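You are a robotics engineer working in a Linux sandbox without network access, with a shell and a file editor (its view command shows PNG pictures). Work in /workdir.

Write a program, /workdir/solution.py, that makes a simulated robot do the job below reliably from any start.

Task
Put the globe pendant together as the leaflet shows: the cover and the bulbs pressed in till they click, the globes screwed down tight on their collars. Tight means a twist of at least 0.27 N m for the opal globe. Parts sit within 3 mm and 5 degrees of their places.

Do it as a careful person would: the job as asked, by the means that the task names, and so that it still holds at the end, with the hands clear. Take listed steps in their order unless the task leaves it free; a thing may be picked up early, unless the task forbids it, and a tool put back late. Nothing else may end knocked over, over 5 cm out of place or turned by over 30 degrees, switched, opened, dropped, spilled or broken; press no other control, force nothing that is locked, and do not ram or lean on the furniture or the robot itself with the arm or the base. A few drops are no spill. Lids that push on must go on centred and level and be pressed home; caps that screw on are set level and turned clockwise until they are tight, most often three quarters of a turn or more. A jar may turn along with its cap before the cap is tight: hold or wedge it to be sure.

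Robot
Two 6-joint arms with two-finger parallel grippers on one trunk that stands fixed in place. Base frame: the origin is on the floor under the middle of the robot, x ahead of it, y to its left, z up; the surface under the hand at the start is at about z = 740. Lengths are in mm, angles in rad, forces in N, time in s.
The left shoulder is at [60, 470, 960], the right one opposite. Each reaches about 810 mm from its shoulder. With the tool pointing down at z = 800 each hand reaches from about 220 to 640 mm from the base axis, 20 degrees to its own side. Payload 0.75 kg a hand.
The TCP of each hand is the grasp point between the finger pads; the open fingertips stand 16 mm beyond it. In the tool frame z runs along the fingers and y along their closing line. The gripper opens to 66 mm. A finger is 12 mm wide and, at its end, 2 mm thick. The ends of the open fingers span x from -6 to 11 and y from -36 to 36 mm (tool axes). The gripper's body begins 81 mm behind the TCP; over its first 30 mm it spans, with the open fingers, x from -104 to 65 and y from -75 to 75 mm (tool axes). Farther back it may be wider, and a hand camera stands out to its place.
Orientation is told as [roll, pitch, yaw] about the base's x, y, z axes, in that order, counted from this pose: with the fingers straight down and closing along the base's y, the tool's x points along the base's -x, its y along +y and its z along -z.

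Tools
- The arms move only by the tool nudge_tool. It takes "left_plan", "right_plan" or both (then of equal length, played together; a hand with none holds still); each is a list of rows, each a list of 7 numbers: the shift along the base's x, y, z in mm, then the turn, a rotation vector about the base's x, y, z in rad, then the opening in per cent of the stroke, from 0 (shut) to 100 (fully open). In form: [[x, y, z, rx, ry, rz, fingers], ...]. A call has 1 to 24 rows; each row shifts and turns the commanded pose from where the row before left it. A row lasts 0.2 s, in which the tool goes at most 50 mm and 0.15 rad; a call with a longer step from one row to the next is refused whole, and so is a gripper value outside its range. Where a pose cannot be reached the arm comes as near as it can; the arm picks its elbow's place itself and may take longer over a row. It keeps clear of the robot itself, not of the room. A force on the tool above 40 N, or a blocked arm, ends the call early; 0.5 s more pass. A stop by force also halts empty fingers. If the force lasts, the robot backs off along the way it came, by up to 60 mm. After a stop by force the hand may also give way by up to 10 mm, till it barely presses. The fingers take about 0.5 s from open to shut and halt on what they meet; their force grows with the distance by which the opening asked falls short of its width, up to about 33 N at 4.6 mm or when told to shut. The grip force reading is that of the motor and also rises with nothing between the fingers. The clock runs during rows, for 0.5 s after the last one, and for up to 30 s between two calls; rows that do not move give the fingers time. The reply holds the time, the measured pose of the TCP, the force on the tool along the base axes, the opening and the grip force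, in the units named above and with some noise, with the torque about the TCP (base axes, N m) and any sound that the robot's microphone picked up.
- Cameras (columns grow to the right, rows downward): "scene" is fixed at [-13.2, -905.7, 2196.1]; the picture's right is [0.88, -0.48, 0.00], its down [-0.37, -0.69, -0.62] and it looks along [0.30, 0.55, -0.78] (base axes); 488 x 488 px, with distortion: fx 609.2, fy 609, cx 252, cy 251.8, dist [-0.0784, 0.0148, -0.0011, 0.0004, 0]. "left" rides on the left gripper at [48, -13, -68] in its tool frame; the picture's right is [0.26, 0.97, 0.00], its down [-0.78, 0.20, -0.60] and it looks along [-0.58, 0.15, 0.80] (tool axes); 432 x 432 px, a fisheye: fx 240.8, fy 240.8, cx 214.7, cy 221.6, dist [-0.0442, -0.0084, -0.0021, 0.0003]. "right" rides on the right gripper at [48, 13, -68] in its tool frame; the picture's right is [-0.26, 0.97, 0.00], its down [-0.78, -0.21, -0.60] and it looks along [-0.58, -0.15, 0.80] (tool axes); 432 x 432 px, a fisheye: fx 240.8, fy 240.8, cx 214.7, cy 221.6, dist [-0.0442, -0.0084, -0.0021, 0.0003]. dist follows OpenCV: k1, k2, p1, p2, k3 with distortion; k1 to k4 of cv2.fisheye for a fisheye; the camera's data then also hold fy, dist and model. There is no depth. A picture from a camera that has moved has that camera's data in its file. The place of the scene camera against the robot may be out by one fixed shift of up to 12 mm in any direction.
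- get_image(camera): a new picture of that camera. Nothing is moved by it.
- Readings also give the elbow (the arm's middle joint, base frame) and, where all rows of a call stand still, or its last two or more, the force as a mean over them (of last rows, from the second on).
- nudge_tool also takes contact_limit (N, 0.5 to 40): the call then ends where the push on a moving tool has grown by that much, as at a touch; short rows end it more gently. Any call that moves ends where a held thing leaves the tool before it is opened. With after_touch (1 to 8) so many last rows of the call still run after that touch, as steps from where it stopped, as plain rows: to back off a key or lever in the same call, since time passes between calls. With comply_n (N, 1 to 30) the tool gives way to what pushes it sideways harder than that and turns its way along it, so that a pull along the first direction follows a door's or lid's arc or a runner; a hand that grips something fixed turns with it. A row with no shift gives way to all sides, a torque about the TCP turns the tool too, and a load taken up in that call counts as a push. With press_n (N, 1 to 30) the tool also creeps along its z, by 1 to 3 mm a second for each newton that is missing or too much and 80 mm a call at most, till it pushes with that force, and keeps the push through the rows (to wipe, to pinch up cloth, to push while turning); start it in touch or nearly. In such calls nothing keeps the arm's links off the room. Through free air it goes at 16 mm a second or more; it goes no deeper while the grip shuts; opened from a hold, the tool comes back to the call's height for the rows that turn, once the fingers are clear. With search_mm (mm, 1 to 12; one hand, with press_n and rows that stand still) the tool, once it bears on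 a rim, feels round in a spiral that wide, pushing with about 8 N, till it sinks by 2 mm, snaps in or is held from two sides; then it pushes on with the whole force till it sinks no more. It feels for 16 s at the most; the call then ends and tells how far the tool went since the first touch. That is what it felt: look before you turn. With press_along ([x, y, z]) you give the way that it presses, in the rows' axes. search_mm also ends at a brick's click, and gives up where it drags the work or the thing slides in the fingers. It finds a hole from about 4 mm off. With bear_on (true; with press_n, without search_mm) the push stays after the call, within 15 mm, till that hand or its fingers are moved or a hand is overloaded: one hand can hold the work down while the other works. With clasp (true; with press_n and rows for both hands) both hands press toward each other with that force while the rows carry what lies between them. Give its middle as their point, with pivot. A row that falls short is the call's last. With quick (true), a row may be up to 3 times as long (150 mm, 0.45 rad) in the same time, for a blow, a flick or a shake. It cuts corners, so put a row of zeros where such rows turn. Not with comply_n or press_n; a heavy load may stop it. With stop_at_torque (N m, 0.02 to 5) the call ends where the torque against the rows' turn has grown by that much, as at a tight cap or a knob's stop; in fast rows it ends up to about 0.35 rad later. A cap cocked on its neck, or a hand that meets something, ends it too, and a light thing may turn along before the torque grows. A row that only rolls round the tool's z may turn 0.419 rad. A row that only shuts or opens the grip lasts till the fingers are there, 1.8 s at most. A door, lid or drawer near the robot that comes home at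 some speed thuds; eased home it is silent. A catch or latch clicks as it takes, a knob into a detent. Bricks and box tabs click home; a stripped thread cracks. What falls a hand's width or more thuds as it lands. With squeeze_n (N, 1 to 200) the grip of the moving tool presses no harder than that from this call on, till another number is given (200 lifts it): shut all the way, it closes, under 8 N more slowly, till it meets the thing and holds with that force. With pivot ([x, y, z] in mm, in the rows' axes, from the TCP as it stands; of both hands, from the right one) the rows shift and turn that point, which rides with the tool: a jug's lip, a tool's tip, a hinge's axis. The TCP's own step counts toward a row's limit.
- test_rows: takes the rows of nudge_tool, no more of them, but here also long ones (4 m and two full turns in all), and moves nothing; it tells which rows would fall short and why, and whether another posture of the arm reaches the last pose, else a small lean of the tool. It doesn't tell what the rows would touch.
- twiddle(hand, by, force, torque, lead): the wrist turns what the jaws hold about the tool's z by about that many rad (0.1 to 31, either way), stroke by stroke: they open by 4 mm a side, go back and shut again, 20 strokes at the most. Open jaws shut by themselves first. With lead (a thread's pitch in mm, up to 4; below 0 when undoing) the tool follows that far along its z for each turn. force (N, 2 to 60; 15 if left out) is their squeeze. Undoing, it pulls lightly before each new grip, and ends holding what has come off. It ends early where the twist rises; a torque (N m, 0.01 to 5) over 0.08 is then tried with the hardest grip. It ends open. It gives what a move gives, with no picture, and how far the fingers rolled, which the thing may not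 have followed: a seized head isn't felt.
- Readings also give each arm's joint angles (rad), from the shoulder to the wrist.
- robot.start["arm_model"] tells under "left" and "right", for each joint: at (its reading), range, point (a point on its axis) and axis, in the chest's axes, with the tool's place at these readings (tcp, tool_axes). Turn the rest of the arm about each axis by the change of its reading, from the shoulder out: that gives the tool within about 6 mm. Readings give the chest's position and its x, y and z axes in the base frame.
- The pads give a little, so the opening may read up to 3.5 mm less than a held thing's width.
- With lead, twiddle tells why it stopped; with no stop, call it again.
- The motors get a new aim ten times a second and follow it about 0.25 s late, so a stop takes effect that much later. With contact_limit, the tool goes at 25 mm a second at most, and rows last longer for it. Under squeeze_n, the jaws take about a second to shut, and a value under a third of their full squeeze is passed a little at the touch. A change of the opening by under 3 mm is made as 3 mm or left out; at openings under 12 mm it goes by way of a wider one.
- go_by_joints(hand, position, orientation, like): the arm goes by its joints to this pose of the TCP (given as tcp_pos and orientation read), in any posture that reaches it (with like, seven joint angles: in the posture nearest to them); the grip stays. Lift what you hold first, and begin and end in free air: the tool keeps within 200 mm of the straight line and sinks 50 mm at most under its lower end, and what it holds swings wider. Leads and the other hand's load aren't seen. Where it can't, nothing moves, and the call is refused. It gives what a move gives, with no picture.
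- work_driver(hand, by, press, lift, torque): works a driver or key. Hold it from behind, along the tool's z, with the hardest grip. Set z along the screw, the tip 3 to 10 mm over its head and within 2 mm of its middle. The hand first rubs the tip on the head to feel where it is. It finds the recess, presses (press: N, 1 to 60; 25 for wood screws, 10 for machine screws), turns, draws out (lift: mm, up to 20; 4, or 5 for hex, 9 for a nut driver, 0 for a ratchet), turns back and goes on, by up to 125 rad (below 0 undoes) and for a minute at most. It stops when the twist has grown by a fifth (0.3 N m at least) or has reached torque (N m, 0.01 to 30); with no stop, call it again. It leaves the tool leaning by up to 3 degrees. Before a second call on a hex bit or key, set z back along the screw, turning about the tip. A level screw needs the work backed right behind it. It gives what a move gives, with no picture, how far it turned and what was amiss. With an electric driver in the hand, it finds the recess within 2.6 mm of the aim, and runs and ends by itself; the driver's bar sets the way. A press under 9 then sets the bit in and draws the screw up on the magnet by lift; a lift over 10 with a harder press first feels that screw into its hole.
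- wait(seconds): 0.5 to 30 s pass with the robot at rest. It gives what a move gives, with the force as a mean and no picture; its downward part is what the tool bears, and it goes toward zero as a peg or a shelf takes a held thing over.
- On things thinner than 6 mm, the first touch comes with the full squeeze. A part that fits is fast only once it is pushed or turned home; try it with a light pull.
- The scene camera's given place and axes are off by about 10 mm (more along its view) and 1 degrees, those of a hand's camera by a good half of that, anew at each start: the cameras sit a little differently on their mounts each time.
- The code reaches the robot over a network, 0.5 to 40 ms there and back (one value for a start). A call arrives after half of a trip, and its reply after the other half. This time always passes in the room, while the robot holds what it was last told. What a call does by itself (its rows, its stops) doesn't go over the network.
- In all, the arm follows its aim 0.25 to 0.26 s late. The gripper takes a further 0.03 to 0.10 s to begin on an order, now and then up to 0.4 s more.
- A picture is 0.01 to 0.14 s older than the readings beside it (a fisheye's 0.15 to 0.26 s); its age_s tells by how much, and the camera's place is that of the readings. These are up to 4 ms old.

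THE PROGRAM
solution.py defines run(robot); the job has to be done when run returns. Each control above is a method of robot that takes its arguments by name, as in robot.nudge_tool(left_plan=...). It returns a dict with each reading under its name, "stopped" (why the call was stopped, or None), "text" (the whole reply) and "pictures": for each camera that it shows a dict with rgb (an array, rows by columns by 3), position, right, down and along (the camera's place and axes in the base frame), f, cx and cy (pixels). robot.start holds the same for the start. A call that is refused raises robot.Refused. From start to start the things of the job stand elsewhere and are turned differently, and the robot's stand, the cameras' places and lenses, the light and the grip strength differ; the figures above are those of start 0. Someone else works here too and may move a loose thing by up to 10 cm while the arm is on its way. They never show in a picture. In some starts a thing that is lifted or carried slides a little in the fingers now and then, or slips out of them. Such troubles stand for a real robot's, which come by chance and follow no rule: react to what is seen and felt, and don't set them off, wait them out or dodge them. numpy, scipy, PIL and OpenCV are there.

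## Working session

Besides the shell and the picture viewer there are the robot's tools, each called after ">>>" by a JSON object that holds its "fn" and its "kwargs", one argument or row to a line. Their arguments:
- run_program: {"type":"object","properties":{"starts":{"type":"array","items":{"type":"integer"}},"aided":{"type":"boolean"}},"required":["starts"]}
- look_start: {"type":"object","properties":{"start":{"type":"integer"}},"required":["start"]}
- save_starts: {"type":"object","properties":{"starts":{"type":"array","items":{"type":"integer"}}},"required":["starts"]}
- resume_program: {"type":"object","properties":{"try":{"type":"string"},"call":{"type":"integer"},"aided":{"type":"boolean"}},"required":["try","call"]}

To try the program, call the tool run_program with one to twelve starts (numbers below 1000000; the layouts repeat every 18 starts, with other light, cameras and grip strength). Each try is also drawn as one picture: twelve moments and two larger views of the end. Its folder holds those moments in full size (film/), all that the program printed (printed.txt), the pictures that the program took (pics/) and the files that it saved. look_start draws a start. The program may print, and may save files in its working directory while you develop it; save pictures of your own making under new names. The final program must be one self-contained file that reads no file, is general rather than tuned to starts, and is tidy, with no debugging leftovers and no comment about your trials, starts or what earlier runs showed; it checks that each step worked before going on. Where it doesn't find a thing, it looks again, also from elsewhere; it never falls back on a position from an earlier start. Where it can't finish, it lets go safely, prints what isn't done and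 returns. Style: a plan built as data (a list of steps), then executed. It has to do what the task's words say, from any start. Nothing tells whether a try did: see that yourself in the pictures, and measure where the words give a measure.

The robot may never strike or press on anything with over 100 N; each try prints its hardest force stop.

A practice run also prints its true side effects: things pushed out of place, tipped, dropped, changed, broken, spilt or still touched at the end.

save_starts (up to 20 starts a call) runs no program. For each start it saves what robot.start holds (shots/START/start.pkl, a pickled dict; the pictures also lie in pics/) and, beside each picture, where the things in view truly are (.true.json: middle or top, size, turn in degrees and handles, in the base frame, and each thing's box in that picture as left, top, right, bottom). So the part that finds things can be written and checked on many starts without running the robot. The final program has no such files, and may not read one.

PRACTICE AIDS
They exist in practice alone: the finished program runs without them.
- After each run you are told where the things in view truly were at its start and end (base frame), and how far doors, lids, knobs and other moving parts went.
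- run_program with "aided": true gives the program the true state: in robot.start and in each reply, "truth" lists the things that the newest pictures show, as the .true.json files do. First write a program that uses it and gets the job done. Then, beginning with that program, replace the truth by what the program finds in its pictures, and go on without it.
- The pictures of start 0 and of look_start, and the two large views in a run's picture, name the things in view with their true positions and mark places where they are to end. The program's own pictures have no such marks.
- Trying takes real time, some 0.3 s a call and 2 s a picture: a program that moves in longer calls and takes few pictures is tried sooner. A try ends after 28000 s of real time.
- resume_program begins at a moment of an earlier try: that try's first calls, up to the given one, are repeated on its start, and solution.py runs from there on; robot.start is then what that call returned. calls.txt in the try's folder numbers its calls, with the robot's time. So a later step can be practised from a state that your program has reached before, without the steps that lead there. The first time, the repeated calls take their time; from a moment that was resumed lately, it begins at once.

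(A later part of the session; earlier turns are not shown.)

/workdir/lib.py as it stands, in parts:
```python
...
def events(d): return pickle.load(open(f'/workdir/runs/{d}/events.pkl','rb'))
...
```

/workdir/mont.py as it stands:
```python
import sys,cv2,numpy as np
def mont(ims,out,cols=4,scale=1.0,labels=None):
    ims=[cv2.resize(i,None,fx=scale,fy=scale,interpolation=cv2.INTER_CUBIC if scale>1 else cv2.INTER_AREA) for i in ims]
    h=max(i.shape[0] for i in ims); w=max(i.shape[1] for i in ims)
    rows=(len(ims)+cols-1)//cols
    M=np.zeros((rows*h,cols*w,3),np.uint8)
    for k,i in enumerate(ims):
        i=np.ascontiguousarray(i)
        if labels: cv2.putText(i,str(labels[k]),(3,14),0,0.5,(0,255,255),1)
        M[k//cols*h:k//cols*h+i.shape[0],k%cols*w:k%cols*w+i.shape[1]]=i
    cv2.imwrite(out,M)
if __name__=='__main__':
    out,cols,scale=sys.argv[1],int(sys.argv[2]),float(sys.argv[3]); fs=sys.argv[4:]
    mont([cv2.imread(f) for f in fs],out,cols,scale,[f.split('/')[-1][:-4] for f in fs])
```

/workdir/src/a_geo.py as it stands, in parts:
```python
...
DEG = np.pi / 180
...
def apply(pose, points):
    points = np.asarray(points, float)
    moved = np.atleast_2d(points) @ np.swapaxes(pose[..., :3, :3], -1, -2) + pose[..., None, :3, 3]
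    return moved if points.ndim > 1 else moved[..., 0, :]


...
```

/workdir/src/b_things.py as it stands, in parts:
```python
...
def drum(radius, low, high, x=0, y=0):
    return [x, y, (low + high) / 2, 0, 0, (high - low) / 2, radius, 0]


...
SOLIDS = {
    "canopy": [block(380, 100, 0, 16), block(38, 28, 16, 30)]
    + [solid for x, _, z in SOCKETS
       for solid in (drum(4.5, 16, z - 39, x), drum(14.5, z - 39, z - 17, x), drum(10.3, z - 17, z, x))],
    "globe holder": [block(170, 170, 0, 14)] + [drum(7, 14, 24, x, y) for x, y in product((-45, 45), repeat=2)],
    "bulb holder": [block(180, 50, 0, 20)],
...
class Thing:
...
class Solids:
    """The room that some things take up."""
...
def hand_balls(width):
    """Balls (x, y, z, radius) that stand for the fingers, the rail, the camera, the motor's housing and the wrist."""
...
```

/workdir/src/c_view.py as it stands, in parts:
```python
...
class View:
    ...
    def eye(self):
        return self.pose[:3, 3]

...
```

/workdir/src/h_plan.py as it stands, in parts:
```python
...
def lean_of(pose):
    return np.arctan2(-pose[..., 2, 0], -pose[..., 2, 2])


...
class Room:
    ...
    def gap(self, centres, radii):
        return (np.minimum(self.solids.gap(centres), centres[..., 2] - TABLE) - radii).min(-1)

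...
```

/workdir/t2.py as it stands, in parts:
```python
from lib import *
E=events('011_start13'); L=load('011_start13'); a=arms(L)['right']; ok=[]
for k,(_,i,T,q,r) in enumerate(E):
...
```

```bash
cd /workdir; cat src/i_bench.py; cat src/z_dev.py; cat lib.py
```

```text
# ------------------------------------------------------------------------------------- looking about and carrying

# Where a hand hovers to survey its half of the table: x, y outward, heading and lean in degrees. It rests at the last.
SURVEY = [(270, 500, -80, -10), (310, 60, 0, -10), (420, 110, -30, 20), (350, 230, -20, -20), (560, 230, -70, 5),
          (595, 380, -80, -10), (610, 480, -20, 0), (560, 470, -110, -20), (400, 480, 10, -15), (300, 420, 50, -10)]
ELSEWHERE = np.array([(0, 0, 0, 0), (-15, 15, 25, 10), (10, -10, -25, 15), (0, 0, 10, 25)])


def survey_pose(arm, x, y, heading, lean):
    return frame([x, arm.side * y, TABLE + 225], tool_axes(arm.side * heading * DEG, lean * DEG))


class Bench:
    """Both arms at the table. One works at a time, while the other rests at its own side."""

    def __init__(self, robot):
        self.arms = [Arm(robot, hand) for hand in HANDS]
        self.busy, self.world, self.views, self.surveys = list(self.arms), World(), [], 0

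    def withdraw(self, arm):
        way, arm.way_out = arm.way_out, []
        for stop in way:
            if stop[2, 3] > arm.pose[2, 3] + 3:
                arm.glide(stop, speed=110)

    def travel(self, arm, pose):
        self.withdraw(arm)
        arm.follow(Room(arm, self.world.things()).route(arm.joints(pose), arm.width, arm.held))

    def rest(self, but=None):
        for arm in [arm for arm in self.busy if arm is not but]:
            self.travel(arm, survey_pose(arm, *SURVEY[-1]))
            self.busy.remove(arm)

    def look_from(self, arm, pose):
        self.rest(but=arm)
        self.busy = [arm]
        self.travel(arm, pose)
        return arm.look()

    def open_wide(self, arm):
        self.withdraw(arm)
        if arm.opening < STROKE:
            arm.grip(STROKE)

    def survey(self):
        """Look over the whole table, each time from somewhat different places."""
        stops = SURVEY + ELSEWHERE[self.surveys % len(ELSEWHERE)]
        self.surveys += 1
        self.rest()
        for arm in self.arms:
            self.open_wide(arm)
        self.views = [self.look_from(arm, survey_pose(arm, *stop)) for arm in self.arms for stop in stops]
        if not self.world.canopy:
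            calibrate(self.arms, self.views)
        self.world.read(self.views)
        mark("world", [a.errors.copy() for a in self.arms], [(t.kind, t.pose, t.sure) for t in self.world.things()], self.world.bare, list(self.world.fitted))  # dev
        note("SURVEY", *[f"\n    {t.kind} {t.place} t{tilt(t.pose) / DEG:.0f} s{t.sure:.2f}" for t in self.world.things()[:3] + self.world.loose])  # dev

    def spot_again(self, part, view):
        """Correct a loose part's place by a new picture."""
        fit = fit_thing(part, self.world.things(), [view], doubts(4, 1, 1, 3), (20, 10, 5, 3, 2))
        note("spot", part.kind, fit.place - part.place, fit.sure, fit.seen, fit.support)  # dev
        if fit.support < 0.4 or norm(fit.place - part.place) > 9 or self.world.has_changed(view, part.place):
            raise Setback(f"things round a {part.kind} have moved")
        part.pose = frame(fit.place, fit.pose[:3, :3] if part.kind == "cover" else part.pose[:3, :3])

    def spot_canopy(self, view, also=(), leeway=3.0):
        """The canopy's pose as this picture has it."""
        canopy, things = self.world.canopy, [*self.world.things(), *also]
        fit = max((fit_thing(canopy, things, [view], doubts(leeway, 2, 0.7, leeway / 2), reaches)
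                   for reaches in ((8, 4, 2, 2), (16, 10, 5, 3, 2), (32, 20, 12, 6, 3, 2))), key=lambda fit: fit.sure)
        note("canopy", fit.place - canopy.place, turn_of(fit.pose @ inverse(canopy.pose)) / DEG, fit.sure, fit.seen)  # dev
        mark("canopy", canopy.pose, fit.pose, [(t.kind, t.pose) for t in things])  # dev
        if fit.sure < 0.3:
            raise Setback("the canopy is no longer where it was")
        canopy.pose = frame([*fit.place[:2], TABLE], rot(2, bearing(fit.pose[:, 0])))
        return fit.pose

    def spot_held(self, arm, view):
        """Find how the part sits in the fingers, where it may have slid."""
        view, held, outline = view.altered(pose=arm.mount()), arm.held, DETAILS[arm.held.kind]
        doubt = np.r_[2, 0.5, 2, (1.5 + 4 * np.abs(held.axis) * (held.kind == "bulb")) * DEG]
        old = Fit([view], outline, held.pose, 0 * doubt, (2,))
        fit = Fit([view], outline, held.pose, doubt, (10, 5, 3, 2))
        if fit.support < 0.6:
            for x, z, angle in product((-5, 0, 5), (-5, 0, 5), (-0.25, 0, 0.25)):
                other = Fit([view], outline, varied(held.pose, [x, 0, z, 0, angle, 0]), 4 * doubt, (12, 6, 3, 2))
                fit = other if other.sure > fit.sure + 0.05 else fit
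        note("held", fit.place - held.place, turn_of(fit.pose @ inverse(held.pose)) / DEG, fit.sure, fit.support, old.hits, fit.hits, "w", arm.width)  # dev
        mark("held", held.kind, held.pose, fit.pose)  # dev
        if fit.support < 0.3:
            raise Setback(f"the {held.kind} does not show in the hand")
        if fit.sure > min(held.sure, 1.15 * old.sure + 0.03):
            arm.held = Thing(held.kind, fit.pose, fit.sure)
        return Thing(held.kind, arm.pose @ arm.held.pose)

    def inspect(self, part):
        """Look at a bulb or globe from low down, from as many sides as it takes to tell how it is turned."""
        distance, least = {"bulb": (45, 2), "globe": (75, 1)}[part.kind]
        far = [view for view in self.views if part.kind == "globe" and view.sees(part.place)]
        far, views = sorted(far, key=lambda view: norm(view.eye - part.place))[:4], []
        while len(views) < 4:
            arm, visit = plan_vantage(self.arms, self.world, part.place, distance, 45 * DEG, [v.eye for v in views])
            if not arm:
                break
            self.spot_again(part, self.look_from(arm, visit.way_out[1]))
            self.open_wide(arm)
            arm.way_out = visit.way_out
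            arm.glide(visit.way_out[0], visit.pose)
            views.append(arm.look())
            self.spot_again(part, views[-1])
            pose, clearness = study(part, self.world.things(), views + far)
            part.pose = self.world.at_rest(part, pose)
            note("inspect", part.kind, part.place, "t%.0f y%.0f" % (tilt(pose) / DEG, bearing(pose[:, 0]) / DEG), clearness, true(part.kind, part.place))  # dev
            if clearness > 1 and len(views) >= least + (clearness < 6 and part.kind == "globe"):
                break
        part.inspected = True

    def pick(self, move):
        arm, part = move.arm, move.part
        held, visit = inverse(move.pick.pose) @ part.pose, move.pick
        note("PICK", arm.hand, part.kind, part.place, "cost", move.cost, "lean %.0f->%.0f" % (lean_of(visit.pose) / DEG, lean_of(move.put.pose) / DEG), "open", visit.opening)  # dev
        self.spot_again(part, self.look_from(arm, visit.way_out[1]))
        arm.grip(visit.opening)
        arm.way_out = moved_to(visit, part.pose @ inverse(held)).way_out
        arm.glide(shifted(arm.way_out[0], 4 * UP), speed=110)
        arm.settle(arm.way_out[0], across=0.8, height=2.5)
        self.spot_again(part, arm.look())
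        visit = moved_to(visit, part.pose @ inverse(held))
        arm.glide(between(visit.way_out[0], visit.pose, 0.3), shifted(visit.pose, 1.5 * UP), speed=50)
        arm.settle(visit.pose, across=0.6, height=1.0)
        arm.grip(0)
        note("gripped", arm.width, arm.miss(visit.pose)[:3], true(part.kind, part.place))  # dev
        if not any(-6 < arm.width - width < 2 for width in WIDTHS[part.kind]):
            arm.grip(visit.opening)
            raise Setback(f"the fingers did not take the {part.kind}")
        self.world.loose.remove(part)
        arm.held = Thing(part.kind, inverse(arm.pose) @ part.pose, 0.0)
        arm.held.pose[1, 3] = 0
        self.withdraw(arm)
        self.spot_held(arm, arm.look())

    def lower(self, arm, goal, point):
        """Go down toward a pose in short steps till the hand gets there or is held up; tell how far is left."""
        left = -arm.miss(goal, point)[2]
        while left > 0.8:
            step = min(left, 4.5)
            arm.glide(shifted(goal, (left - step) * UP), speed=25)
            before, left = left, -arm.miss(goal, point)[2]
            note("   lower", arm.miss(goal, point)[:3], arm.force)  # dev
            if before - left < 0.3 * step:
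                break
        return left

    def release(self, arm, visit):
        if arm.strain.any():
            arm.glide(arm.pose, speed=40)
        arm.held, arm.way_out = None, moved_to(visit, arm.pose).way_out
        arm.grip(visit.opening)
        self.withdraw(arm)

    def put_down(self, move):
        arm, visit = move.arm, move.put
        view = self.look_from(arm, visit.way_out[1])
        part = self.spot_held(arm, view)
        if self.world.has_changed(view, move.goal[:3, 3], [part]):
            self.world.usable[norm((table_grid(0) - move.goal[:3, 3])[..., :2]) < 110] = 0
            raise Setback("the free place is no longer free")
        axes = swing((visit.pose @ arm.held.pose)[:3, 2], move.goal[:3, 2]) @ visit.pose[:3, :3]
        goal = pinned(move.goal[:3, 3], axes, arm.held.place)
        arm.way_out = moved_to(visit, goal).way_out
        arm.glide(arm.way_out[0], shifted(goal, 9 * UP), speed=80)
        arm.settle(shifted(goal, 5 * UP), across=1.5)
        self.lower(arm, shifted(goal, -2 * UP), arm.held.place)
        part.pose = arm.pose @ arm.held.pose
        part.pose[2, 3], part.parkings = move.goal[2, 3], move.part.parkings + 1
        self.release(arm, visit)
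        self.world.loose.append(part)
        self.spot_again(part, arm.look())
        note("PARKED", part.kind, part.place, true(part.kind, part.place))  # dev

    def carry(self, move):
        """Carry a part to a free place; one that has not been inspected is inspected instead."""
        if move.part.kind in ("bulb", "globe") and not move.part.inspected:
            self.inspect(move.part)
        else:
            self.pick(move)
            self.put_down(move)

    def free_hands(self):
        """After a setback: set down what a hand still holds, or else let go and draw back."""
        for arm in self.arms:
            if arm.held and arm.width > min(WIDTHS[arm.held.kind]) / 2:
                self.withdraw(arm)
                part = Thing(arm.held.kind, arm.pose @ arm.held.pose)
                move = plan_parking([arm], self.world, part) or plan_parking([arm], self.world, part, False)
                if not move:
                    raise Setback(f"there is no place to set the {part.kind} down")
                self.put_down(move)
            elif arm.opening == 0:
                arm.held = None
                arm.grip(arm.width + 12)
            self.withdraw(arm)


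# ---- development recorder (not in the final program)
import pickle as _pickle, time as _time, traceback as _tb
_inner_run = run
EVENTS = []
np.set_printoptions(precision=1, suppress=True, linewidth=200)
_KIND = {'pendant canopy': 'canopy', 'brass collar': 'collar', 'opal globe': 'globe', 'terminal cover': 'cover', 'capsule bulb': 'bulb'}
_NOTES = []


def note(*a):
    _NOTES.append("%d " % len(REC.log) + " ".join("%.2f" % x if isinstance(x, float) else str(x) for x in a))


def mark(*a):
    EVENTS.append((a[0], len(REC.log) - 1, *[np.copy(x) if isinstance(x, np.ndarray) else x for x in a[1:]]))


def true(kind, place):
    for e in REC.log[::-1][:6]:
        ts = [t for t in e[2].get("truth") or [] if _KIND.get(t["name"]) == kind]
        if ts:
            t = min(ts, key=lambda t: norm(np.subtract(t["centre"], place)))
            return "TRUE %s y%.0f t%.0f" % (np.subtract(t["centre"], place) + 2 * UP * (kind == "globe"), t["yaw"], t["tilt"])
    return ""


class _Rec:
    def __init__(self, robot):
        self._r = robot; self.start = robot.start; self.Refused = robot.Refused
        self.log = [("start", {}, robot.start, 0)]

    def __getattr__(self, name):
        f = getattr(self._r, name)
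        def call(**kw):
            t = _time.time()
            try:
                r = f(**kw)
            except self.Refused as e:
                self.log.append((name, kw, {"refused": str(e)}, _time.time() - t)); raise
            self.log.append((name, kw, r, _time.time() - t))
            return r
        return call


def run(robot):
    global REC
    REC = _Rec(robot)
    t, c = _time.time(), _time.process_time()
    try:
        _inner_run(REC)
    except Exception:
        print(_tb.format_exc())
    finally:
        with open("log.pkl", "wb") as f:
            _pickle.dump(REC.log, f)
        with open("events.pkl", "wb") as f:
            _pickle.dump(EVENTS, f)
        with open("notes.txt", "w") as f:
            f.write("\n".join(_NOTES) + "\n")
        n = sum(e[0] == "get_image" for e in REC.log)
        print("real %.0f s, cpu %.0f s, %d calls, %d pics (%.0f s)" % (_time.time() - t, _time.process_time() - c, len(REC.log) - 1, n, sum(e[3] for e in REC.log if e[0] == "get_image")))
import pickle,sys,glob,time,json,os
EVENTS=[]
def note(*a): pass
def mark(*a): pass
def true(*a): return ''
for _f in sorted(glob.glob('/workdir/src/[a-y]_*.py')):
    exec(compile(open(_f).read(),_f,'exec'))
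from mont import mont
np.set_printoptions(precision=1,suppress=True,linewidth=180)
KIND={'pendant canopy':'canopy','globe holder':'globe holder','brass collar':'collar','bulb holder':'bulb holder','opal globe':'globe','terminal cover':'cover','capsule bulb':'bulb'}
def load(d): return pickle.load(open(f'/workdir/runs/{d}/log.pkl','rb'))
def events(d): return pickle.load(open(f'/workdir/runs/{d}/events.pkl','rb'))
def pics(L):
    for i,(n,kw,r,_) in enumerate(L):
        if 'clock' in r: last=r
        if n=='get_image': yield i,kw['camera'],r['pictures'][kw['camera']],last
def truths(L):
    T={}
    for n,kw,r,_ in L:
        for t in r.get('truth',[]): T[(t['name'],tuple(t['centre']))]=t
    return list(T.values())
class Fake:
    class Refused(Exception): pass
    def __init__(s,start): s.start=start
def arms(L): return {h:Arm(Fake(L[0][2]),h) for h in HANDS}
def views(L,A,sel=None):
    out=[]
    for i,h,p,last in pics(L):
        if sel is not None and i not in sel: continue
        A[h].read(last); v=View(p,A[h]); v.i=i; v.truth=last.get('truth'); out.append(v)
    return out
def draw(view,fits,z=3,crop=None,size=None,mask=False):
    im=view.rgb[...,::-1].copy()
    if mask: im[view.clear<.5,2]//=2; im[view.clear<.5,2]+=90
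    im=cv2.resize(im,None,fx=z,fy=z,interpolation=cv2.INTER_CUBIC)
    allp=[]
    for f in fits:
        o=0
        for v,a in zip(f.views,f.marks):
            if v is view:
                allp.append(a)
                for k,p in enumerate(a):
                    c=[(255,0,255),(0,0,255),(0,200,0)][f.state[o+k]]
                    cv2.circle(im,tuple(np.round(((p+.5)*z-.5)*4).astype(int)),4,c,-1,cv2.LINE_AA,2)
            o+=len(a)
    if crop and allp:
        P=np.clip(np.concatenate(allp),0,431); c=(P.min(0)+P.max(0))/2; r=(P.max(0)-P.min(0)).max()/2+crop
        im=cv2.getRectSubPix(im,(int(2*r*z),)*2,tuple(map(float,c*z)))
    if size: im=cv2.resize(im,(size,size),interpolation=cv2.INTER_AREA)
    return im
def align(P,Q):
    P,Q=np.array(P),np.array(Q); a,b=P[:,:2]-P[:,:2].mean(0),Q[:,:2]-Q[:,:2].mean(0)
    th=np.arctan2((a[:,0]*b[:,1]-a[:,1]*b[:,0]).sum(),(a*b).sum()); R=rot(2,th)
    return frame(np.r_[(Q.mean(0)-R@P.mean(0))[:2],0],R)
def tnear(TR,kind,p): return min([t for t in TR if KIND.get(t['name'])==kind],key=lambda t:norm(np.array(t['centre'][:2])-p[:2]))
def surveyed(s):
    L=load(f'008_start{s}'); A=arms(L)
    for a,e in zip(A.values(),pickle.load(open(f'/workdir/runs/008_start{s}/err.pkl','rb'))): a.errors=e
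    return list(A.values()),views(L,A),truths(L)
def world(s):
    TH,bare=pickle.load(open(f'/workdir/runs/008_start{s}/world.pkl','rb')); W=World(); TH=[Thing(*t) for t in TH]
    W.canopy,W.holders,W.loose,W.bare=TH[0],TH[1:3],TH[3:],bare; return W
def moved(d):
    L=load(d); seen={}
    for i,(n,kw,r,_) in enumerate(L):
        for t in r.get('truth') or []:
            if KIND.get(t['name']) in FOOT and all(norm(np.subtract(t['centre'],c))>4 for c in seen.get(t['name'],[])):
                seen.setdefault(t['name'],[]).append(t['centre'])
                if i>70: print(i,n,t['name'],t['centre'],t['tilt'],[(e[2].get('left_tcp_pos'),e[2].get('right_tcp_pos')) for e in L[i-1:i+1]])
def replay(d):
    L=load(d); E=events(d); A=arms(L); w=[e for e in E if e[0]=='world'][0]
    for a,e in zip(A.values(),w[2]): a.errors=e
    W=World(); TH=[Thing(*t) for t in w[3]]; W.canopy=TH[0]; W.holders=[t for t in TH if 'holder' in t.kind]; W.loose=[t for t in TH if t.kind in FOOT]; W.bare=w[4]
    return L,E,A,W
def crop(v,p,mm,size):
    r=v.focal[0]*mm/norm(p-v.eye); c=v.project(p); M=np.array([[2*r/size,0,c[0]-r],[0,2*r/size,c[1]-r]])
    return cv2.warpAffine(v.rgb[...,::-1].copy(),M,(size,size),flags=cv2.INTER_CUBIC|cv2.WARP_INVERSE_MAP)
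def replay(d,call=0):
    L=load(d); E=events(d); A=arms(L); ws=[e for e in E if e[0]=='world']; w=([e for e in ws if e[1]<=call] or ws[:1])[-1]
    for a,e in zip(A.values(),w[2]): a.errors=e
    W=World(); TH=[Thing(*t) for t in w[3]]; W.canopy=TH[0]; W.holders=[t for t in TH if 'holder' in t.kind]; W.fitted=list(w[5]) if len(w)>5 else []
    W.loose=[t for t in TH[:len(TH)-len(W.fitted)] if t.kind in FOOT]; W.bare=w[4]
    return L,E,A,W
```

```bash
cd /workdir; cat src/j_job.py; cat exp/s3.py; cat tp.py
```

```text
# ----------------------------------------------------------------------------------------------------- the job

THREAD_TURN, THREAD_DROP = 745 * DEG, 4.5


class Job(Bench):
    def __init__(self, robot):
        super().__init__(robot)
        self.to_pull, self.turned = 2 * self.arms, np.zeros(len(SOCKETS))

    def first_parking(self, parts, **manner):
        return next(filter(None, (plan_parking(self.arms, self.world, part, **manner) for part in parts)), None)

    def draw_canopy(self):
        """Draw one side of the canopy a little toward the robot, or first clear a part out of its way."""
        world, way = self.world, np.array([-28.0, 0, 0])
        swept = Solids([Thing("canopy", shifted(world.canopy.pose, 0.9 * (2 - len(self.to_pull) % 2) * way))])
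        in_way = [part for part in world.loose if swept.gap(part.place) < max(WIDTHS[part.kind]) / 2 + 12]
        if move := self.first_parking(in_way):
            return self.carry(move)
        arm = self.to_pull[0] if self.to_pull and not in_way else None
        if not arm or not (visits := plan_pull(arm, world, way)):
            if arm and (move := self.first_parking(part for part in world.loose if swept.gap(part.place) < 70)):
                return self.carry(move)
            raise Setback("a part is out of reach")
        self.to_pull.remove(arm)
        self.spot_canopy(self.look_from(arm, visits[0].way_out[1]))
        arm.grip(visits[0].opening)
        arm.way_out = visits[0].way_out
        arm.glide(arm.way_out[0], visits[0].pose, speed=60)
        arm.settle(visits[0].pose, across=1)
        arm.grip(0)
        stem = apply(inverse(world.canopy.pose) @ arm.pose, TIP)
        for share in np.minimum(np.arange(1, 13) / 5, 1):
            arm.glide(shifted(visits[0].pose, share * way), speed=30, force=np.array([-7.0, 0, 0]) * share ** 0.3)
            arm.strain = arm.bend(arm.q, [-7.0, 0, 0], TIP) if share == 1 else arm.strain
            note("   pull", arm.miss(visits[1].pose)[:3], arm.force, arm.width, true("canopy", world.canopy.place))  # dev
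            if arm.miss(visits[1].pose)[0] > -2:
                break
        arm.glide(arm.pose, speed=40)
        pivot = apply(world.canopy.pose, [-2.6 * stem[0], 0, 0])
        spin = bearing(apply(arm.pose, TIP) - pivot) - bearing(apply(world.canopy.pose, stem) - pivot)
        world.canopy.pose = pinned(apply(arm.pose, TIP), rot(2, spin) @ world.canopy.pose[:3, :3], stem)
        self.release(arm, visits[1])
        self.spot_canopy(arm.look(), leeway=10)
        note("PULLED", world.canopy.place, bearing(world.canopy.pose[:, 0]) / DEG, true("canopy", world.canopy.place))  # dev

    def make_room(self):
        """Bring parts to the front that the hands could not reach past the canopy when their turn comes."""
        world, order = self.world, list(SEATS)
        for _ in range(24):
            stranded = [part for part in world.loose if not can_pick(self.arms, part, [
                world.canopy, *world.holders, *(Thing(kind, world.seat(kind, number))
                                                for kind in order[:order.index(part.kind) + 1]
                                                for number in range(len(SEATS[kind])))])]
            moves = [plan_parking(self.arms, world, part) for part in stranded]
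            move = min(filter(None, moves), key=lambda move: move.pick.cost, default=None)
            note("stranded", [(p.kind, p.place, m and round(float(m.pick.cost), 1)) for p, m in zip(stranded, moves)])  # dev
            if self.to_pull and (len(self.to_pull) % 2 or not all(move and move.pick.cost < 9 for move in moves)):
                self.draw_canopy()
            elif move:
                self.carry(move)
            else:
                return

    def next_move(self, kind, number):
        """The next move toward filling a seat, and whether it goes to the seat; else it goes to a free place."""
        world, seat = self.world, self.world.seat(kind, number)
        parts = [part for part in world.loose if part.kind == kind]
        parts = [part for part in parts if norm(part.place - seat[:3, 3]) < 25] or parts
        parts.sort(key=lambda part: -part.place[1] * seat[1, 3])
        if not parts:
            raised = [part for part in world.loose if part.kind == "globe" and part.place[2] > TABLE + 38]
            if self.surveys > 1 and (move := self.first_parking(raised)):
                return move, False
            raise Setback(f"no {kind} was found")
        on_seat = [part for part in world.loose if part.kind != kind and norm(part.place - seat[:3, 3]) < 45]
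        if move := self.first_parking(on_seat):
            return move, False
        if moves := list(filter(None, (plan_fitting(self.arms, world, part, seat) for part in parts))):
            return min(moves, key=lambda move: max(move.cost, 5) - 2 * move.part.inspected), True
        parts.sort(key=lambda part: not part.inspected)
        near = [other for place in [*(part.place for part in parts), seat[:3, 3]]
                for other in sorted(world.loose, key=lambda other: norm(other.place - place))
                if 0 < norm(other.place - place) < 130 and not other.parkings]
        return (self.first_parking([part for part in parts if not part.parkings or tilt(part.pose) > 0.2], seat=seat)
                or self.first_parking(other for part in parts for other in in_the_way(self.arms, world, part, seat)
                                      if other.parkings < 3)
                or self.first_parking([part for part in parts if 0 < part.parkings < 4], seat=seat)
                or self.first_parking([part for part in parts if tilt(part.pose) > 0.5], upright=False)
                or self.first_parking(near)), False

    def fetch(self, kind, number):
        """End with a part in a hand that can take it to the seat."""
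        for _ in range(16):
            move, to_seat = self.next_move(kind, number)
            if not move:
                self.draw_canopy()
            elif to_seat and (move.part.inspected or kind in ("cover", "collar")):
                self.pick(move)
                return move
            else:
                self.carry(move)
        raise Setback(f"no {kind} could be brought to its place")

    def aim(self, arm, view, planned, number):
        """The pose of the tool that seats the held part, by one picture of both; it is near the planned one."""
        kind = arm.held.kind
        seat = self.spot_canopy(view, [self.spot_held(arm, view)]) @ frame(SEATS[kind][number])
        axes = swing((planned @ arm.held.pose)[:3, 2], UP) @ planned[:3, :3]
        if kind in ("cover", "bulb"):
            axes = rot(2, wrap(bearing(seat[:, 0]) - bearing(axes @ arm.held.pose[:3, 0]), np.pi)) @ axes
        if norm(turn_of(axes @ planned[:3, :3].T)) > 17 * DEG:
            raise Setback(f"the {kind} has turned in the fingers")
        mark("aim", kind, number, seat, arm.pose, arm.held.pose)  # dev
        return pinned(seat[:3, 3], axes, arm.held.place)

    def push(self, arm, goal, point, force):
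        """Bear down on the held part; tell how far it still is over its seat."""
        arm.glide(shifted(goal, -arm.miss(goal, point)[2] * UP), speed=25, force=-force * UP, point=point)
        note("   push", force, arm.miss(goal, point)[:3], arm.force, arm.heard, true(arm.held.kind, apply(goal, arm.held.place)))  # dev
        return -arm.miss(goal, point)[2]

    def enter(self, arm, goal, point, search):
        """Let the held part down from just over its seat; tell whether it went in."""
        kind = arm.held.kind
        depth, force = {"cover": (9, 6), "collar": (9, 2), "bulb": (5, 6), "globe": (6.3, 5)}[kind]
        arm.glide(shifted(goal, (HOLDS[kind].rise + 5) * UP), speed=50)
        arm.settle(shifted(goal, (HOLDS[kind].rise + 3) * UP), point)
        if self.lower(arm, goal, point) < depth or min(self.push(arm, goal, point, f) for f in (force / 2, force)) < depth:
            return True
        if search:
            arm.feel_about(search)
            note("   SEARCH", arm.miss(goal, point)[:3], REC.log[-1][2]["text"].split("\n")[0][:200], true(kind, apply(goal, arm.held.place)))  # dev
        return -arm.miss(goal, point)[2] < depth

    def press_home(self, arm, goal, point):
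        goal = shifted(goal, -arm.miss(goal, point)[:3] * [1, 1, 0])
        for force in (9, 13, 16, 19, 22, 25, 28):
            if "snap" not in arm.heard:
                try:
                    self.push(arm, goal, point, force)
                except Setback:
                    break
        return "snap" in arm.heard

    def check_seat(self, view, kind, number, height=0.0):
        """Make sure by a picture that a part is on its seat, or at most so high over it."""
        seat = self.spot_canopy(view, leeway=6) @ frame(SEATS[kind][number])
        others = self.world.things((kind, number))
        fit = max((fit_thing(Thing(kind, shifted(seat, rise * UP)), others, [view], doubts(1, 4, 2, 2), (8, 4, 2))
                   for rise in (0, 4, 9)), key=lambda fit: fit.sure)
        off = fit.place - seat[:3, 3]
        note("CHECK", kind, number, off, "tilt", tilt(fit.pose) / DEG, fit.support, fit.seen, true(kind, seat[:3, 3]))  # dev
        if fit.support < 0.3 or norm(off[:2]) > 3 or off[2] > height + 2.5:
            self.world.fitted.remove((kind, number))
            raise Setback(f"the {kind} does not sit right")

    def fit(self, kind, number):
        """Fetch a part and set it on its seat; press it home if it is one that clicks."""
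        if (kind, number) in self.world.fitted:
            return
        move = self.fetch(kind, number)
        arm, visit = move.arm, move.put
        goal = self.aim(arm, self.look_from(arm, visit.way_out[1]), visit.pose, number)
        for search in (0, 3, 5):
            arm.way_out, arm.heard = moved_to(visit, goal).way_out, ""
            arm.glide(arm.way_out[0], speed=80)
            arm.settle(shifted(arm.way_out[0], -4 * UP), across=1, height=2)
            goal = self.aim(arm, arm.look(), visit.pose, number)
            foot = apply(arm.held.pose, -FOOT[kind] * UP)
            if self.enter(arm, goal, foot, search) and (kind in ("collar", "globe") or self.press_home(arm, goal, foot)):
                break
            arm.glide(arm.pose, speed=40)
        else:
            raise Setback(f"the {kind} did not go in")
        self.world.fitted.append((kind, number))
        self.turned[number] = 0
        self.release(arm, visit)
        self.check_seat(arm.look(), kind, number, THREAD_DROP * (kind == "globe"))

    def stroke(self, arm, number, pose_for, first, last):
        """Turn the gripped globe from one heading toward the other; tell whether it got tight."""
        heading = first
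        while heading > last + 0.01:
            step = min(heading - last, (20 if self.turned[number] < THREAD_TURN - 70 * DEG else 4) * DEG)
            path = [pose_for(heading - share * step) for share in (0.33, 0.67, 1)]
            arm.glide(*path, force=-3 * UP, point=HOLDS["globe"].points[0])
            heading -= step
            self.turned[number] += step
            note("   turn %.0f" % (self.turned[number] / DEG), arm.moment[2], arm.width, arm.force, true("globe", self.world.seat("globe", number)[:3, 3]))  # dev
            # The reading includes the wrist's friction, so it must go well beyond what counts as tight.
            if arm.moment[2] > 0.75 - 0.25 * ramp(self.turned[number], THREAD_TURN + 2, THREAD_TURN + 5):
                return True
            if arm.width < 53.5:
                break
        return False

    def screw(self, number):
        """Screw a globe down, stroke by stroke, till a fresh grip too finds it tight."""
        self.fit("globe", number)
        if not (plan := plan_strokes(self.arms, self.world, number)):
            raise Setback("there is no room to turn the globe")
        arm, lean, first, last, visit = plan
        point = HOLDS["globe"].points[0]
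        centre = apply(self.spot_canopy(self.look_from(arm, visit.way_out[1])), SEATS["globe"][number])

        def pose_for(heading):
            height = THREAD_DROP * ramp(self.turned[number], THREAD_TURN, 0)
            return pinned(centre + height * UP, tool_axes(heading, lean), point)

        def heading_of(pose):
            return (first + last) / 2 + wrap(bearing(pose[:, 1]) - np.pi / 2 - (first + last) / 2)

        def swing_to(heading):
            arm.glide(*map(pose_for, np.linspace(heading_of(arm.pose), heading, 20)), speed=150)
            arm.settle(pose_for(heading), point, across=0.7)

        arm.grip(STROKE)
        arm.way_out = moved_to(visit, pose_for(heading_of(visit.pose))).way_out
        arm.glide(shifted(arm.way_out[0], 8 * UP), speed=80)
        arm.glide(pose_for(heading_of(visit.pose)), speed=50)
        tight = 0
        while tight < 2:
            if self.turned[number] > 2.5 * THREAD_TURN:
                self.world.fitted.remove(("globe", number))
                raise Setback("the globe does not get tight")
            swing_to(first)
            arm.grip(0)
            if arm.width < 52:
                raise Setback("the fingers did not take the globe")
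            tight += self.stroke(arm, number, pose_for, first, last)
            arm.glide(arm.pose, speed=60)
            arm.grip(STROKE)
        swing_to(heading_of(visit.pose))
        self.withdraw(arm)
        self.check_seat(arm.look(), "globe", number)

    def stand_clear(self):
        self.free_hands()
        self.rest()

    def attempt(self, step):
        """Do a step, looking at the table anew after each setback; tell whether it was done."""
        for count in range(7):
            try:
                if count and step.action is not Job.stand_clear:
                    self.free_hands()
                    self.survey()
                note("STEP", step.words)  # dev
                step.action(self, *step.arguments)
                return True
            except Setback as setback:
                note("SETBACK", setback)  # dev
                print(f"While trying to {step.words}: {setback}.")
        return False


Step = namedtuple("Step", "words action arguments", defaults=[()])
STAND_CLEAR = Step("take the hands clear", Job.stand_clear)
PLAN = [
    Step("find the parts", Job.survey),
    Step("bring the parts within reach", Job.make_room),
    Step("press the cover on", Job.fit, ("cover", 0)),
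    *(Step(f"set collar {n + 1} on", Job.fit, ("collar", n)) for n in range(4)),
    *(Step(f"press bulb {n + 1} in", Job.fit, ("bulb", n)) for n in range(4)),
    *(step for n in range(4) for step in (Step(f"set globe {n + 1} on", Job.fit, ("globe", n)),
                                          Step(f"screw globe {n + 1} tight", Job.screw, (n,)))),
    STAND_CLEAR,
]


def run(robot):
    job = Job(robot)
    for index, step in enumerate(PLAN):
        if not job.attempt(step):
            job.attempt(STAND_CLEAR)
            print("Not done: " + "; ".join(step.words for step in PLAN[index:-1] or PLAN[-1:]) + ".")
            return
    print("The pendant is put together.")
def run(robot):
    a=Arm(robot,'right'); rng=np.random.default_rng(0); n=0; T0=a.pose; seen=set()
    while n<700:
        T=frame([rng.uniform(170,520),rng.uniform(-650,200),rng.choice([750,770,800,860,950])],tool_axes(rng.uniform(-2.5,3.5),rng.uniform(-50,60)*DEG))
        if n==0: T=frame([256,-82,755],tool_axes(-44*DEG,50*DEG))
        q=a.joints(T)
        if not a.chain.within(q): continue
        P=a.chain.pose(np.linspace(a.q,q,5)); P[1:4,2,3]=np.maximum(P[1:4,2,3],950)
        r=robot.test_rows(right_plan=[[*(c-b)[:3,3],*turn_of(c@inverse(b)),100] for b,c in zip(P,P[1:])]); n+=1
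        mark('t',T,q,r)
        if n<3: print(r)
from lib import *
TT=pickle.load(open('truth.pkl','rb')); st=pickle.load(open('shots/0/start.pkl','rb'))
def tw(s):
    W=World(); rng=np.random.default_rng(s)
    for t in TT[s%18]:
        k=KIND.get(t['name']); p=np.array(t['centre']); R=rot(2,t['yaw']*DEG)
        if not k: continue
        if k in('collar','globe'): R=np.eye(3)
        if t['tilt']>3: R=rot(2,rng.uniform(0,7))@rot(0,t['tilt']*DEG)@rot(2,rng.uniform(0,7))
        if k=='globe': p=p+2*R[:,2]
        if k=='collar': p[2]+=.5
        if k in FOOT: W.loose.append(Thing(k,frame(p,R)))
        elif k=='canopy': W.canopy=Thing(k,frame([*p[:2],740],rot(2,np.pi)@R))
        else: W.holders.append(Thing(k,frame([*p[:2],740],R)))
    g=table_grid(0); W.usable=np.minimum(g[...,0]-170,600-abs(g[...,1])); return W
def d(m): return f'{m.arm.hand[0]}{lean_of(m.pick.pose)/DEG:.0f}/{m.cost:.0f}'
class Sim(Job):
    o=''
    def inspect(s,p): p.inspected=True
    def pick(s,m): s.world.loose.remove(m.part)
    def put_down(s,m): s.world.loose.append(Thing(m.part.kind,m.goal,parkings=m.part.parkings+1)); s.o+=f' [{m.part.kind[:3]} {d(m)}]'
    def look_from(s,a,p):
        c=s.world.canopy; c.pose=shifted(c.pose,[-20,0,0]); s.o+=' PULL'; raise StopIteration
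    def draw_canopy(s):
        try: Job.draw_canopy(s)
        except StopIteration: pass
if __name__=='__main__':
 for s in map(int,sys.argv[1:]):
    J=Sim(Fake(st)); W=J.world=tw(s); t0=time.time(); J.o=f'{s}:'
    try:
        J.make_room()
        for k in FOOT:
            J.o+=f' |'
            for n in range(len(SEATS[k])):
                m=J.fetch(k,n); J.o+=' '+d(m); W.fitted.append((k,n))
                if k=='globe':
                    p=plan_strokes(J.arms,W,n); J.o+=f'({p[1]/DEG:.0f}:{(p[2]-p[3])/DEG:.0f})' if p else '(NONE)'
    except Setback as e: J.o+=' FAIL '+str(e)
    print(J.o,'t%.0f'%(time.time()-t0),flush=True)
```

```bash
cd /workdir; cat > t.py <<'E'
from lib import *
E=events('011_start13')
from collections import Counter
import re
print(len(E))
C=Counter(re.sub(r'[-\d.]+','#',e[4]['text'])[:260] for e in E)
for k,v in C.most_common(12): print(v,repr(k))
E
python3 t.py; ls runs
```

```text
700
601 'every row is in reach'
45 "right hand would fall short: row # (row #: the arm would meet the robot's body; short by # mm and # rad; no clear posture reaches the last pose from here)"
40 "right hand would fall short: row # (row #: the arm would meet the robot's body; short by # mm and # rad; no clear posture reaches the last pose from here; it does with the tool turned by [#, #, #] rad about the base axes)"
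7 'right hand would fall short: row #, # (row #: the arm would meet the other arm; short by # mm and # rad; another posture of the arm reaches the last pose)'
2 'right hand would fall short: row # (row #: the arm would meet the other arm; short by # mm and # rad; another posture of the arm reaches the last pose)'
2 'right hand would fall short: row #, # (row #: the arm would meet the other arm; short by # mm and # rad; no clear posture reaches the last pose from here; it does with the tool turned by [#, #, #] rad about the base axes)'
2 'right hand would fall short: row # (row #: the arm would meet the other arm; short by # mm and # rad; no clear posture reaches the last pose from here; it does with the tool turned by [#, #, #] rad about the base axes)'
1 'right hand would fall short: row #, # (row #: the arm would meet the other arm; short by # mm and # rad; no clear posture reaches the last pose from here)'
002_start4
003_start4
004_start0
004_start1
004_start13
004_start4
004_start6
004_start8
005_start0
005_start1
005_start13
005_start4
005_start8
006_start0
006_start1
006_start13
006_start4
006_start6
006_start8
007_start0
007_start1
007_start13
007_start4
008_start0
008_start1
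008_start2
008_start3
008_start4
008_start5
008_start6
008_start7
008_start8
009_start0
009_start10
009_start12
009_start6
009_start8
010_start13
010_start2
010_start3
011_start13
```

View /workdir/start0/pics/000_scene.png

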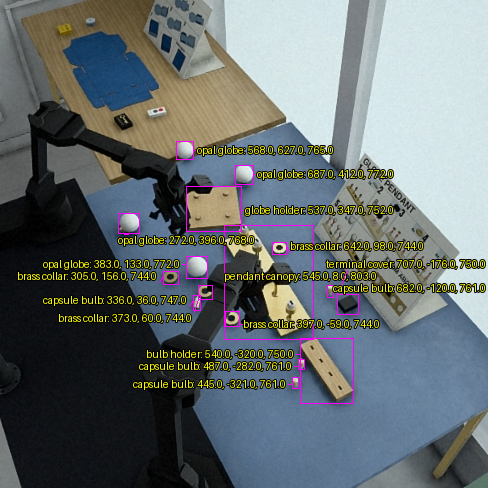

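```bash
cd /workdir; cat > t.py <<'E'
from lib import *
E=events('011_start13')
import re
E=[e for e in E if 'other arm' not in e[4]['text']]
T=np.array([e[2] for e in E]); bad=np.array(["robot's body" in e[4]['text'] for e in E])
B=hand_balls(66); C=apply(T,B[:,:3]); r=B[:,3]
res=[]
for X in range(140,260,5):
  for Z in range(760,900,5):
    dx=C[...,0]-X; dz=C[...,2]-Z
    g=(np.hypot(np.maximum(dx,0),np.maximum(dz,0))+np.minimum(np.maximum(dx,dz),0)-r).min(1)
    for m in range(-10,50,5):
        res.append((np.sum((g<m)!=bad),np.sum((g>=m)&bad),X,Z,m))
res.sort(); print(res[:10])
_,_,X,Z,m=res[0]
dx=C[...,0]-X; dz=C[...,2]-Z
G=(np.hypot(np.maximum(dx,0),np.maximum(dz,0))+np.minimum(np.maximum(dx,dz),0)-r); g=G.min(1)
for i in np.flatnonzero((g<m)!=bad):
    print(bad[i],g[i].round(),B[G[i].argmin()],C[i,G[i].argmin()],T[i,:3,3],'lean %.0f'%(lean_of(T[i])/DEG),re.findall(r'short by ([\d.]+) mm',E[i][4]['text']))
E
python3 t.py
```

```text
[(np.int64(15), np.int64(8), 155, 805, 25), (np.int64(15), np.int64(8), 160, 820, 15), (np.int64(15), np.int64(8), 170, 810, 10), (np.int64(15), np.int64(8), 175, 830, 0), (np.int64(15), np.int64(8), 180, 815, 0), (np.int64(15), np.int64(8), 180, 835, -5), (np.int64(15), np.int64(8), 185, 820, -5), (np.int64(15), np.int64(8), 185, 840, -10), (np.int64(15), np.int64(8), 190, 825, -10), (np.int64(15), np.int64(9), 170, 820, 5)]
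True 38.0 [ 9.5 35.  15.7  0. ] [ 154.7 -537.6  842.7] [ 178.4 -511.1  860. ] lean 11 ['32.0']
False 17.0 [ 22.  65. -91.  13.] [175.3 -16.2 826.5] [283.5 -40.3 800. ] lean 60 []
True 123.0 [-105.  -10. -110.   17.] [ 108.2 -363.2  944.8] [ 181.4 -496.7  950. ] lean -48 ['27.0']
True 39.0 [  9.5 -35.   15.7   0. ] [ 164.1 -396.6  842.8] [ 187.3 -423.6  860. ] lean 11 ['7.0']
False 22.0 [ 21. -58. -32.   0.] [ 176.9 -581.   806.7] [ 222.7 -543.8  770. ] lean -50 []
False 10.0 [ 53. -13. -76.  15.] [ 165.5 -656.7  828. ] [ 216.1 -646.   750. ] lean -2 []
True 37.0 [  9.5 -33.   15.7   0. ] [ 147.9 -476.2  842.4] [ 177.5 -460.7  860. ] lean 48 ['63.0']
True 41.0 [ -2.  -35.   15.7   0. ] [ 159.3 -347.1  845.5] [ 185.8 -370.8  860. ] lean -31 ['36.0']
False 5.0 [-105.  -10. -110.   17.] [  98.3 -625.8  826.8] [ 247.2 -607.   800. ] lean -36 []
True 121.0 [-105.  -10. -110.   17.] [  57.3 -393.2  942.7] [ 205.7 -427.1  950. ] lean -49 ['21.0']
False 13.0 [-105.   10. -122.   17.] [ 184.9 -263.9  757.1] [ 341.4 -301.9  750. ] lean -47 []
True 34.0 [-23. -62. -42.   0.] [ 181.5 -475.8  825.9] [ 249.2 -446.1  800. ] lean -29 ['5.0']
True 40.0 [ -2.  -33.   15.7   0. ] [ 147.1 -494.7  845.3] [ 172.1 -472.4  860. ] lean -29 ['40.0']
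False 14.0 [-105.   10. -122.   17.] [ 183.4 -270.3  818.5] [ 328.5 -286.5  750. ] lean -24 []
False 21.0 [ 25.5 -62.  -42.    0. ] [ 175.4 -645.   808.7] [ 232.4 -606.   770. ] lean 7 []
```

```bash
cd /workdir; cat > t.py <<'E'
from lib import *
E=events('011_start13')
import re
E=[e for e in E if 'other arm' not in e[4]['text']]
T=np.array([e[2] for e in E]); bad=np.array(["robot's body" in e[4]['text'] for e in E])
B=hand_balls(66); C=apply(T,B[:,:3]); r=B[:,3]
def gaps(p):
    X,Z,Y,X2,Y2,Z2,R=p
    SOLIDS['robot']=[[0,0,Z-100,X,Y,100,0,0],[0,-470,Z2-100,X2,Y2,100,0,0],drum(R,740,1000,60,-470)]
    S=Solids([Thing('robot',np.eye(4))]); return S.gap(C,200)-r
def loss(p):
    g=gaps(p).min(1); return np.sum(np.logaddexp(0,np.where(bad,g,-g)/2))
from scipy.optimize import minimize
p=np.array([178,815,560,170,110,860,100.])
for _ in range(2): p=minimize(loss,p,method='Powell').x
print(p,loss(p)); G=gaps(p); g=G.min(1)
for i in np.flatnonzero((g<0)!=bad):
    print(bad[i],g[i].round(),B[G[i].argmin()],C[i,G[i].argmin()],T[i,:3,3],'lean %.0f'%(lean_of(T[i])/DEG),re.findall(r'short by ([\d.]+) mm',E[i][4]['text']))
E
python3 t.py
```

```text
[175.2 816.3 555.  157.7 138.5 857.6  43.5] 33.05767543413606
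False -3.0 [ 22.  65. -91.  13.] [175.3 -16.2 826.5] [283.5 -40.3 800. ] lean 60 []
True 3.0 [ 12.1 -40.1   4.    0. ] [ 159.3 -610.8  804.9] [ 200.8 -605.7  800. ] lean -41 ['31.0']
False -1.0 [-4.1 37.5 10.   0. ] [ 156.3 -382.   850.1] [ 181.7 -354.   860. ] lean 2 []
False -7.0 [ -55.  -10. -110.   17.] [ 137.9 -618.1  856.3] [ 247.2 -607.   800. ] lean -36 []
True 2.0 [ 15.6 -47.2 -12.    0. ] [ 177.6 -108.3  813. ] [ 227.  -110.1  800. ] lean -4 ['12.0']
False -8.0 [ -2.  -35.   15.7   0. ] [ 149.8 -394.8  846.7] [ 185.6 -398.5  860. ] lean 26 []
True 5.0 [ 22. -65. -91.  13.] [ 174.4 -597.3  863.6] [ 237.9 -583.2  770. ] lean -16 ['4.0']
False -7.0 [-105.   10. -122.   17.] [ 184.9 -263.9  757.1] [ 341.4 -301.9  750. ] lean -47 []
True 7.0 [-24. -65. -91.  13.] [ 174.6 -499.3  868.4] [ 249.2 -446.1  800. ] lean -29 ['5.0']
False -9.0 [-105.   10. -122.   17.] [ 183.4 -270.3  818.5] [ 328.5 -286.5  750. ] lean -24 []
False -0.0 [ 53. -13. -76.  15.] [ 172.3 -586.9  839.1] [ 232.4 -606.   770. ] lean 7 []
```

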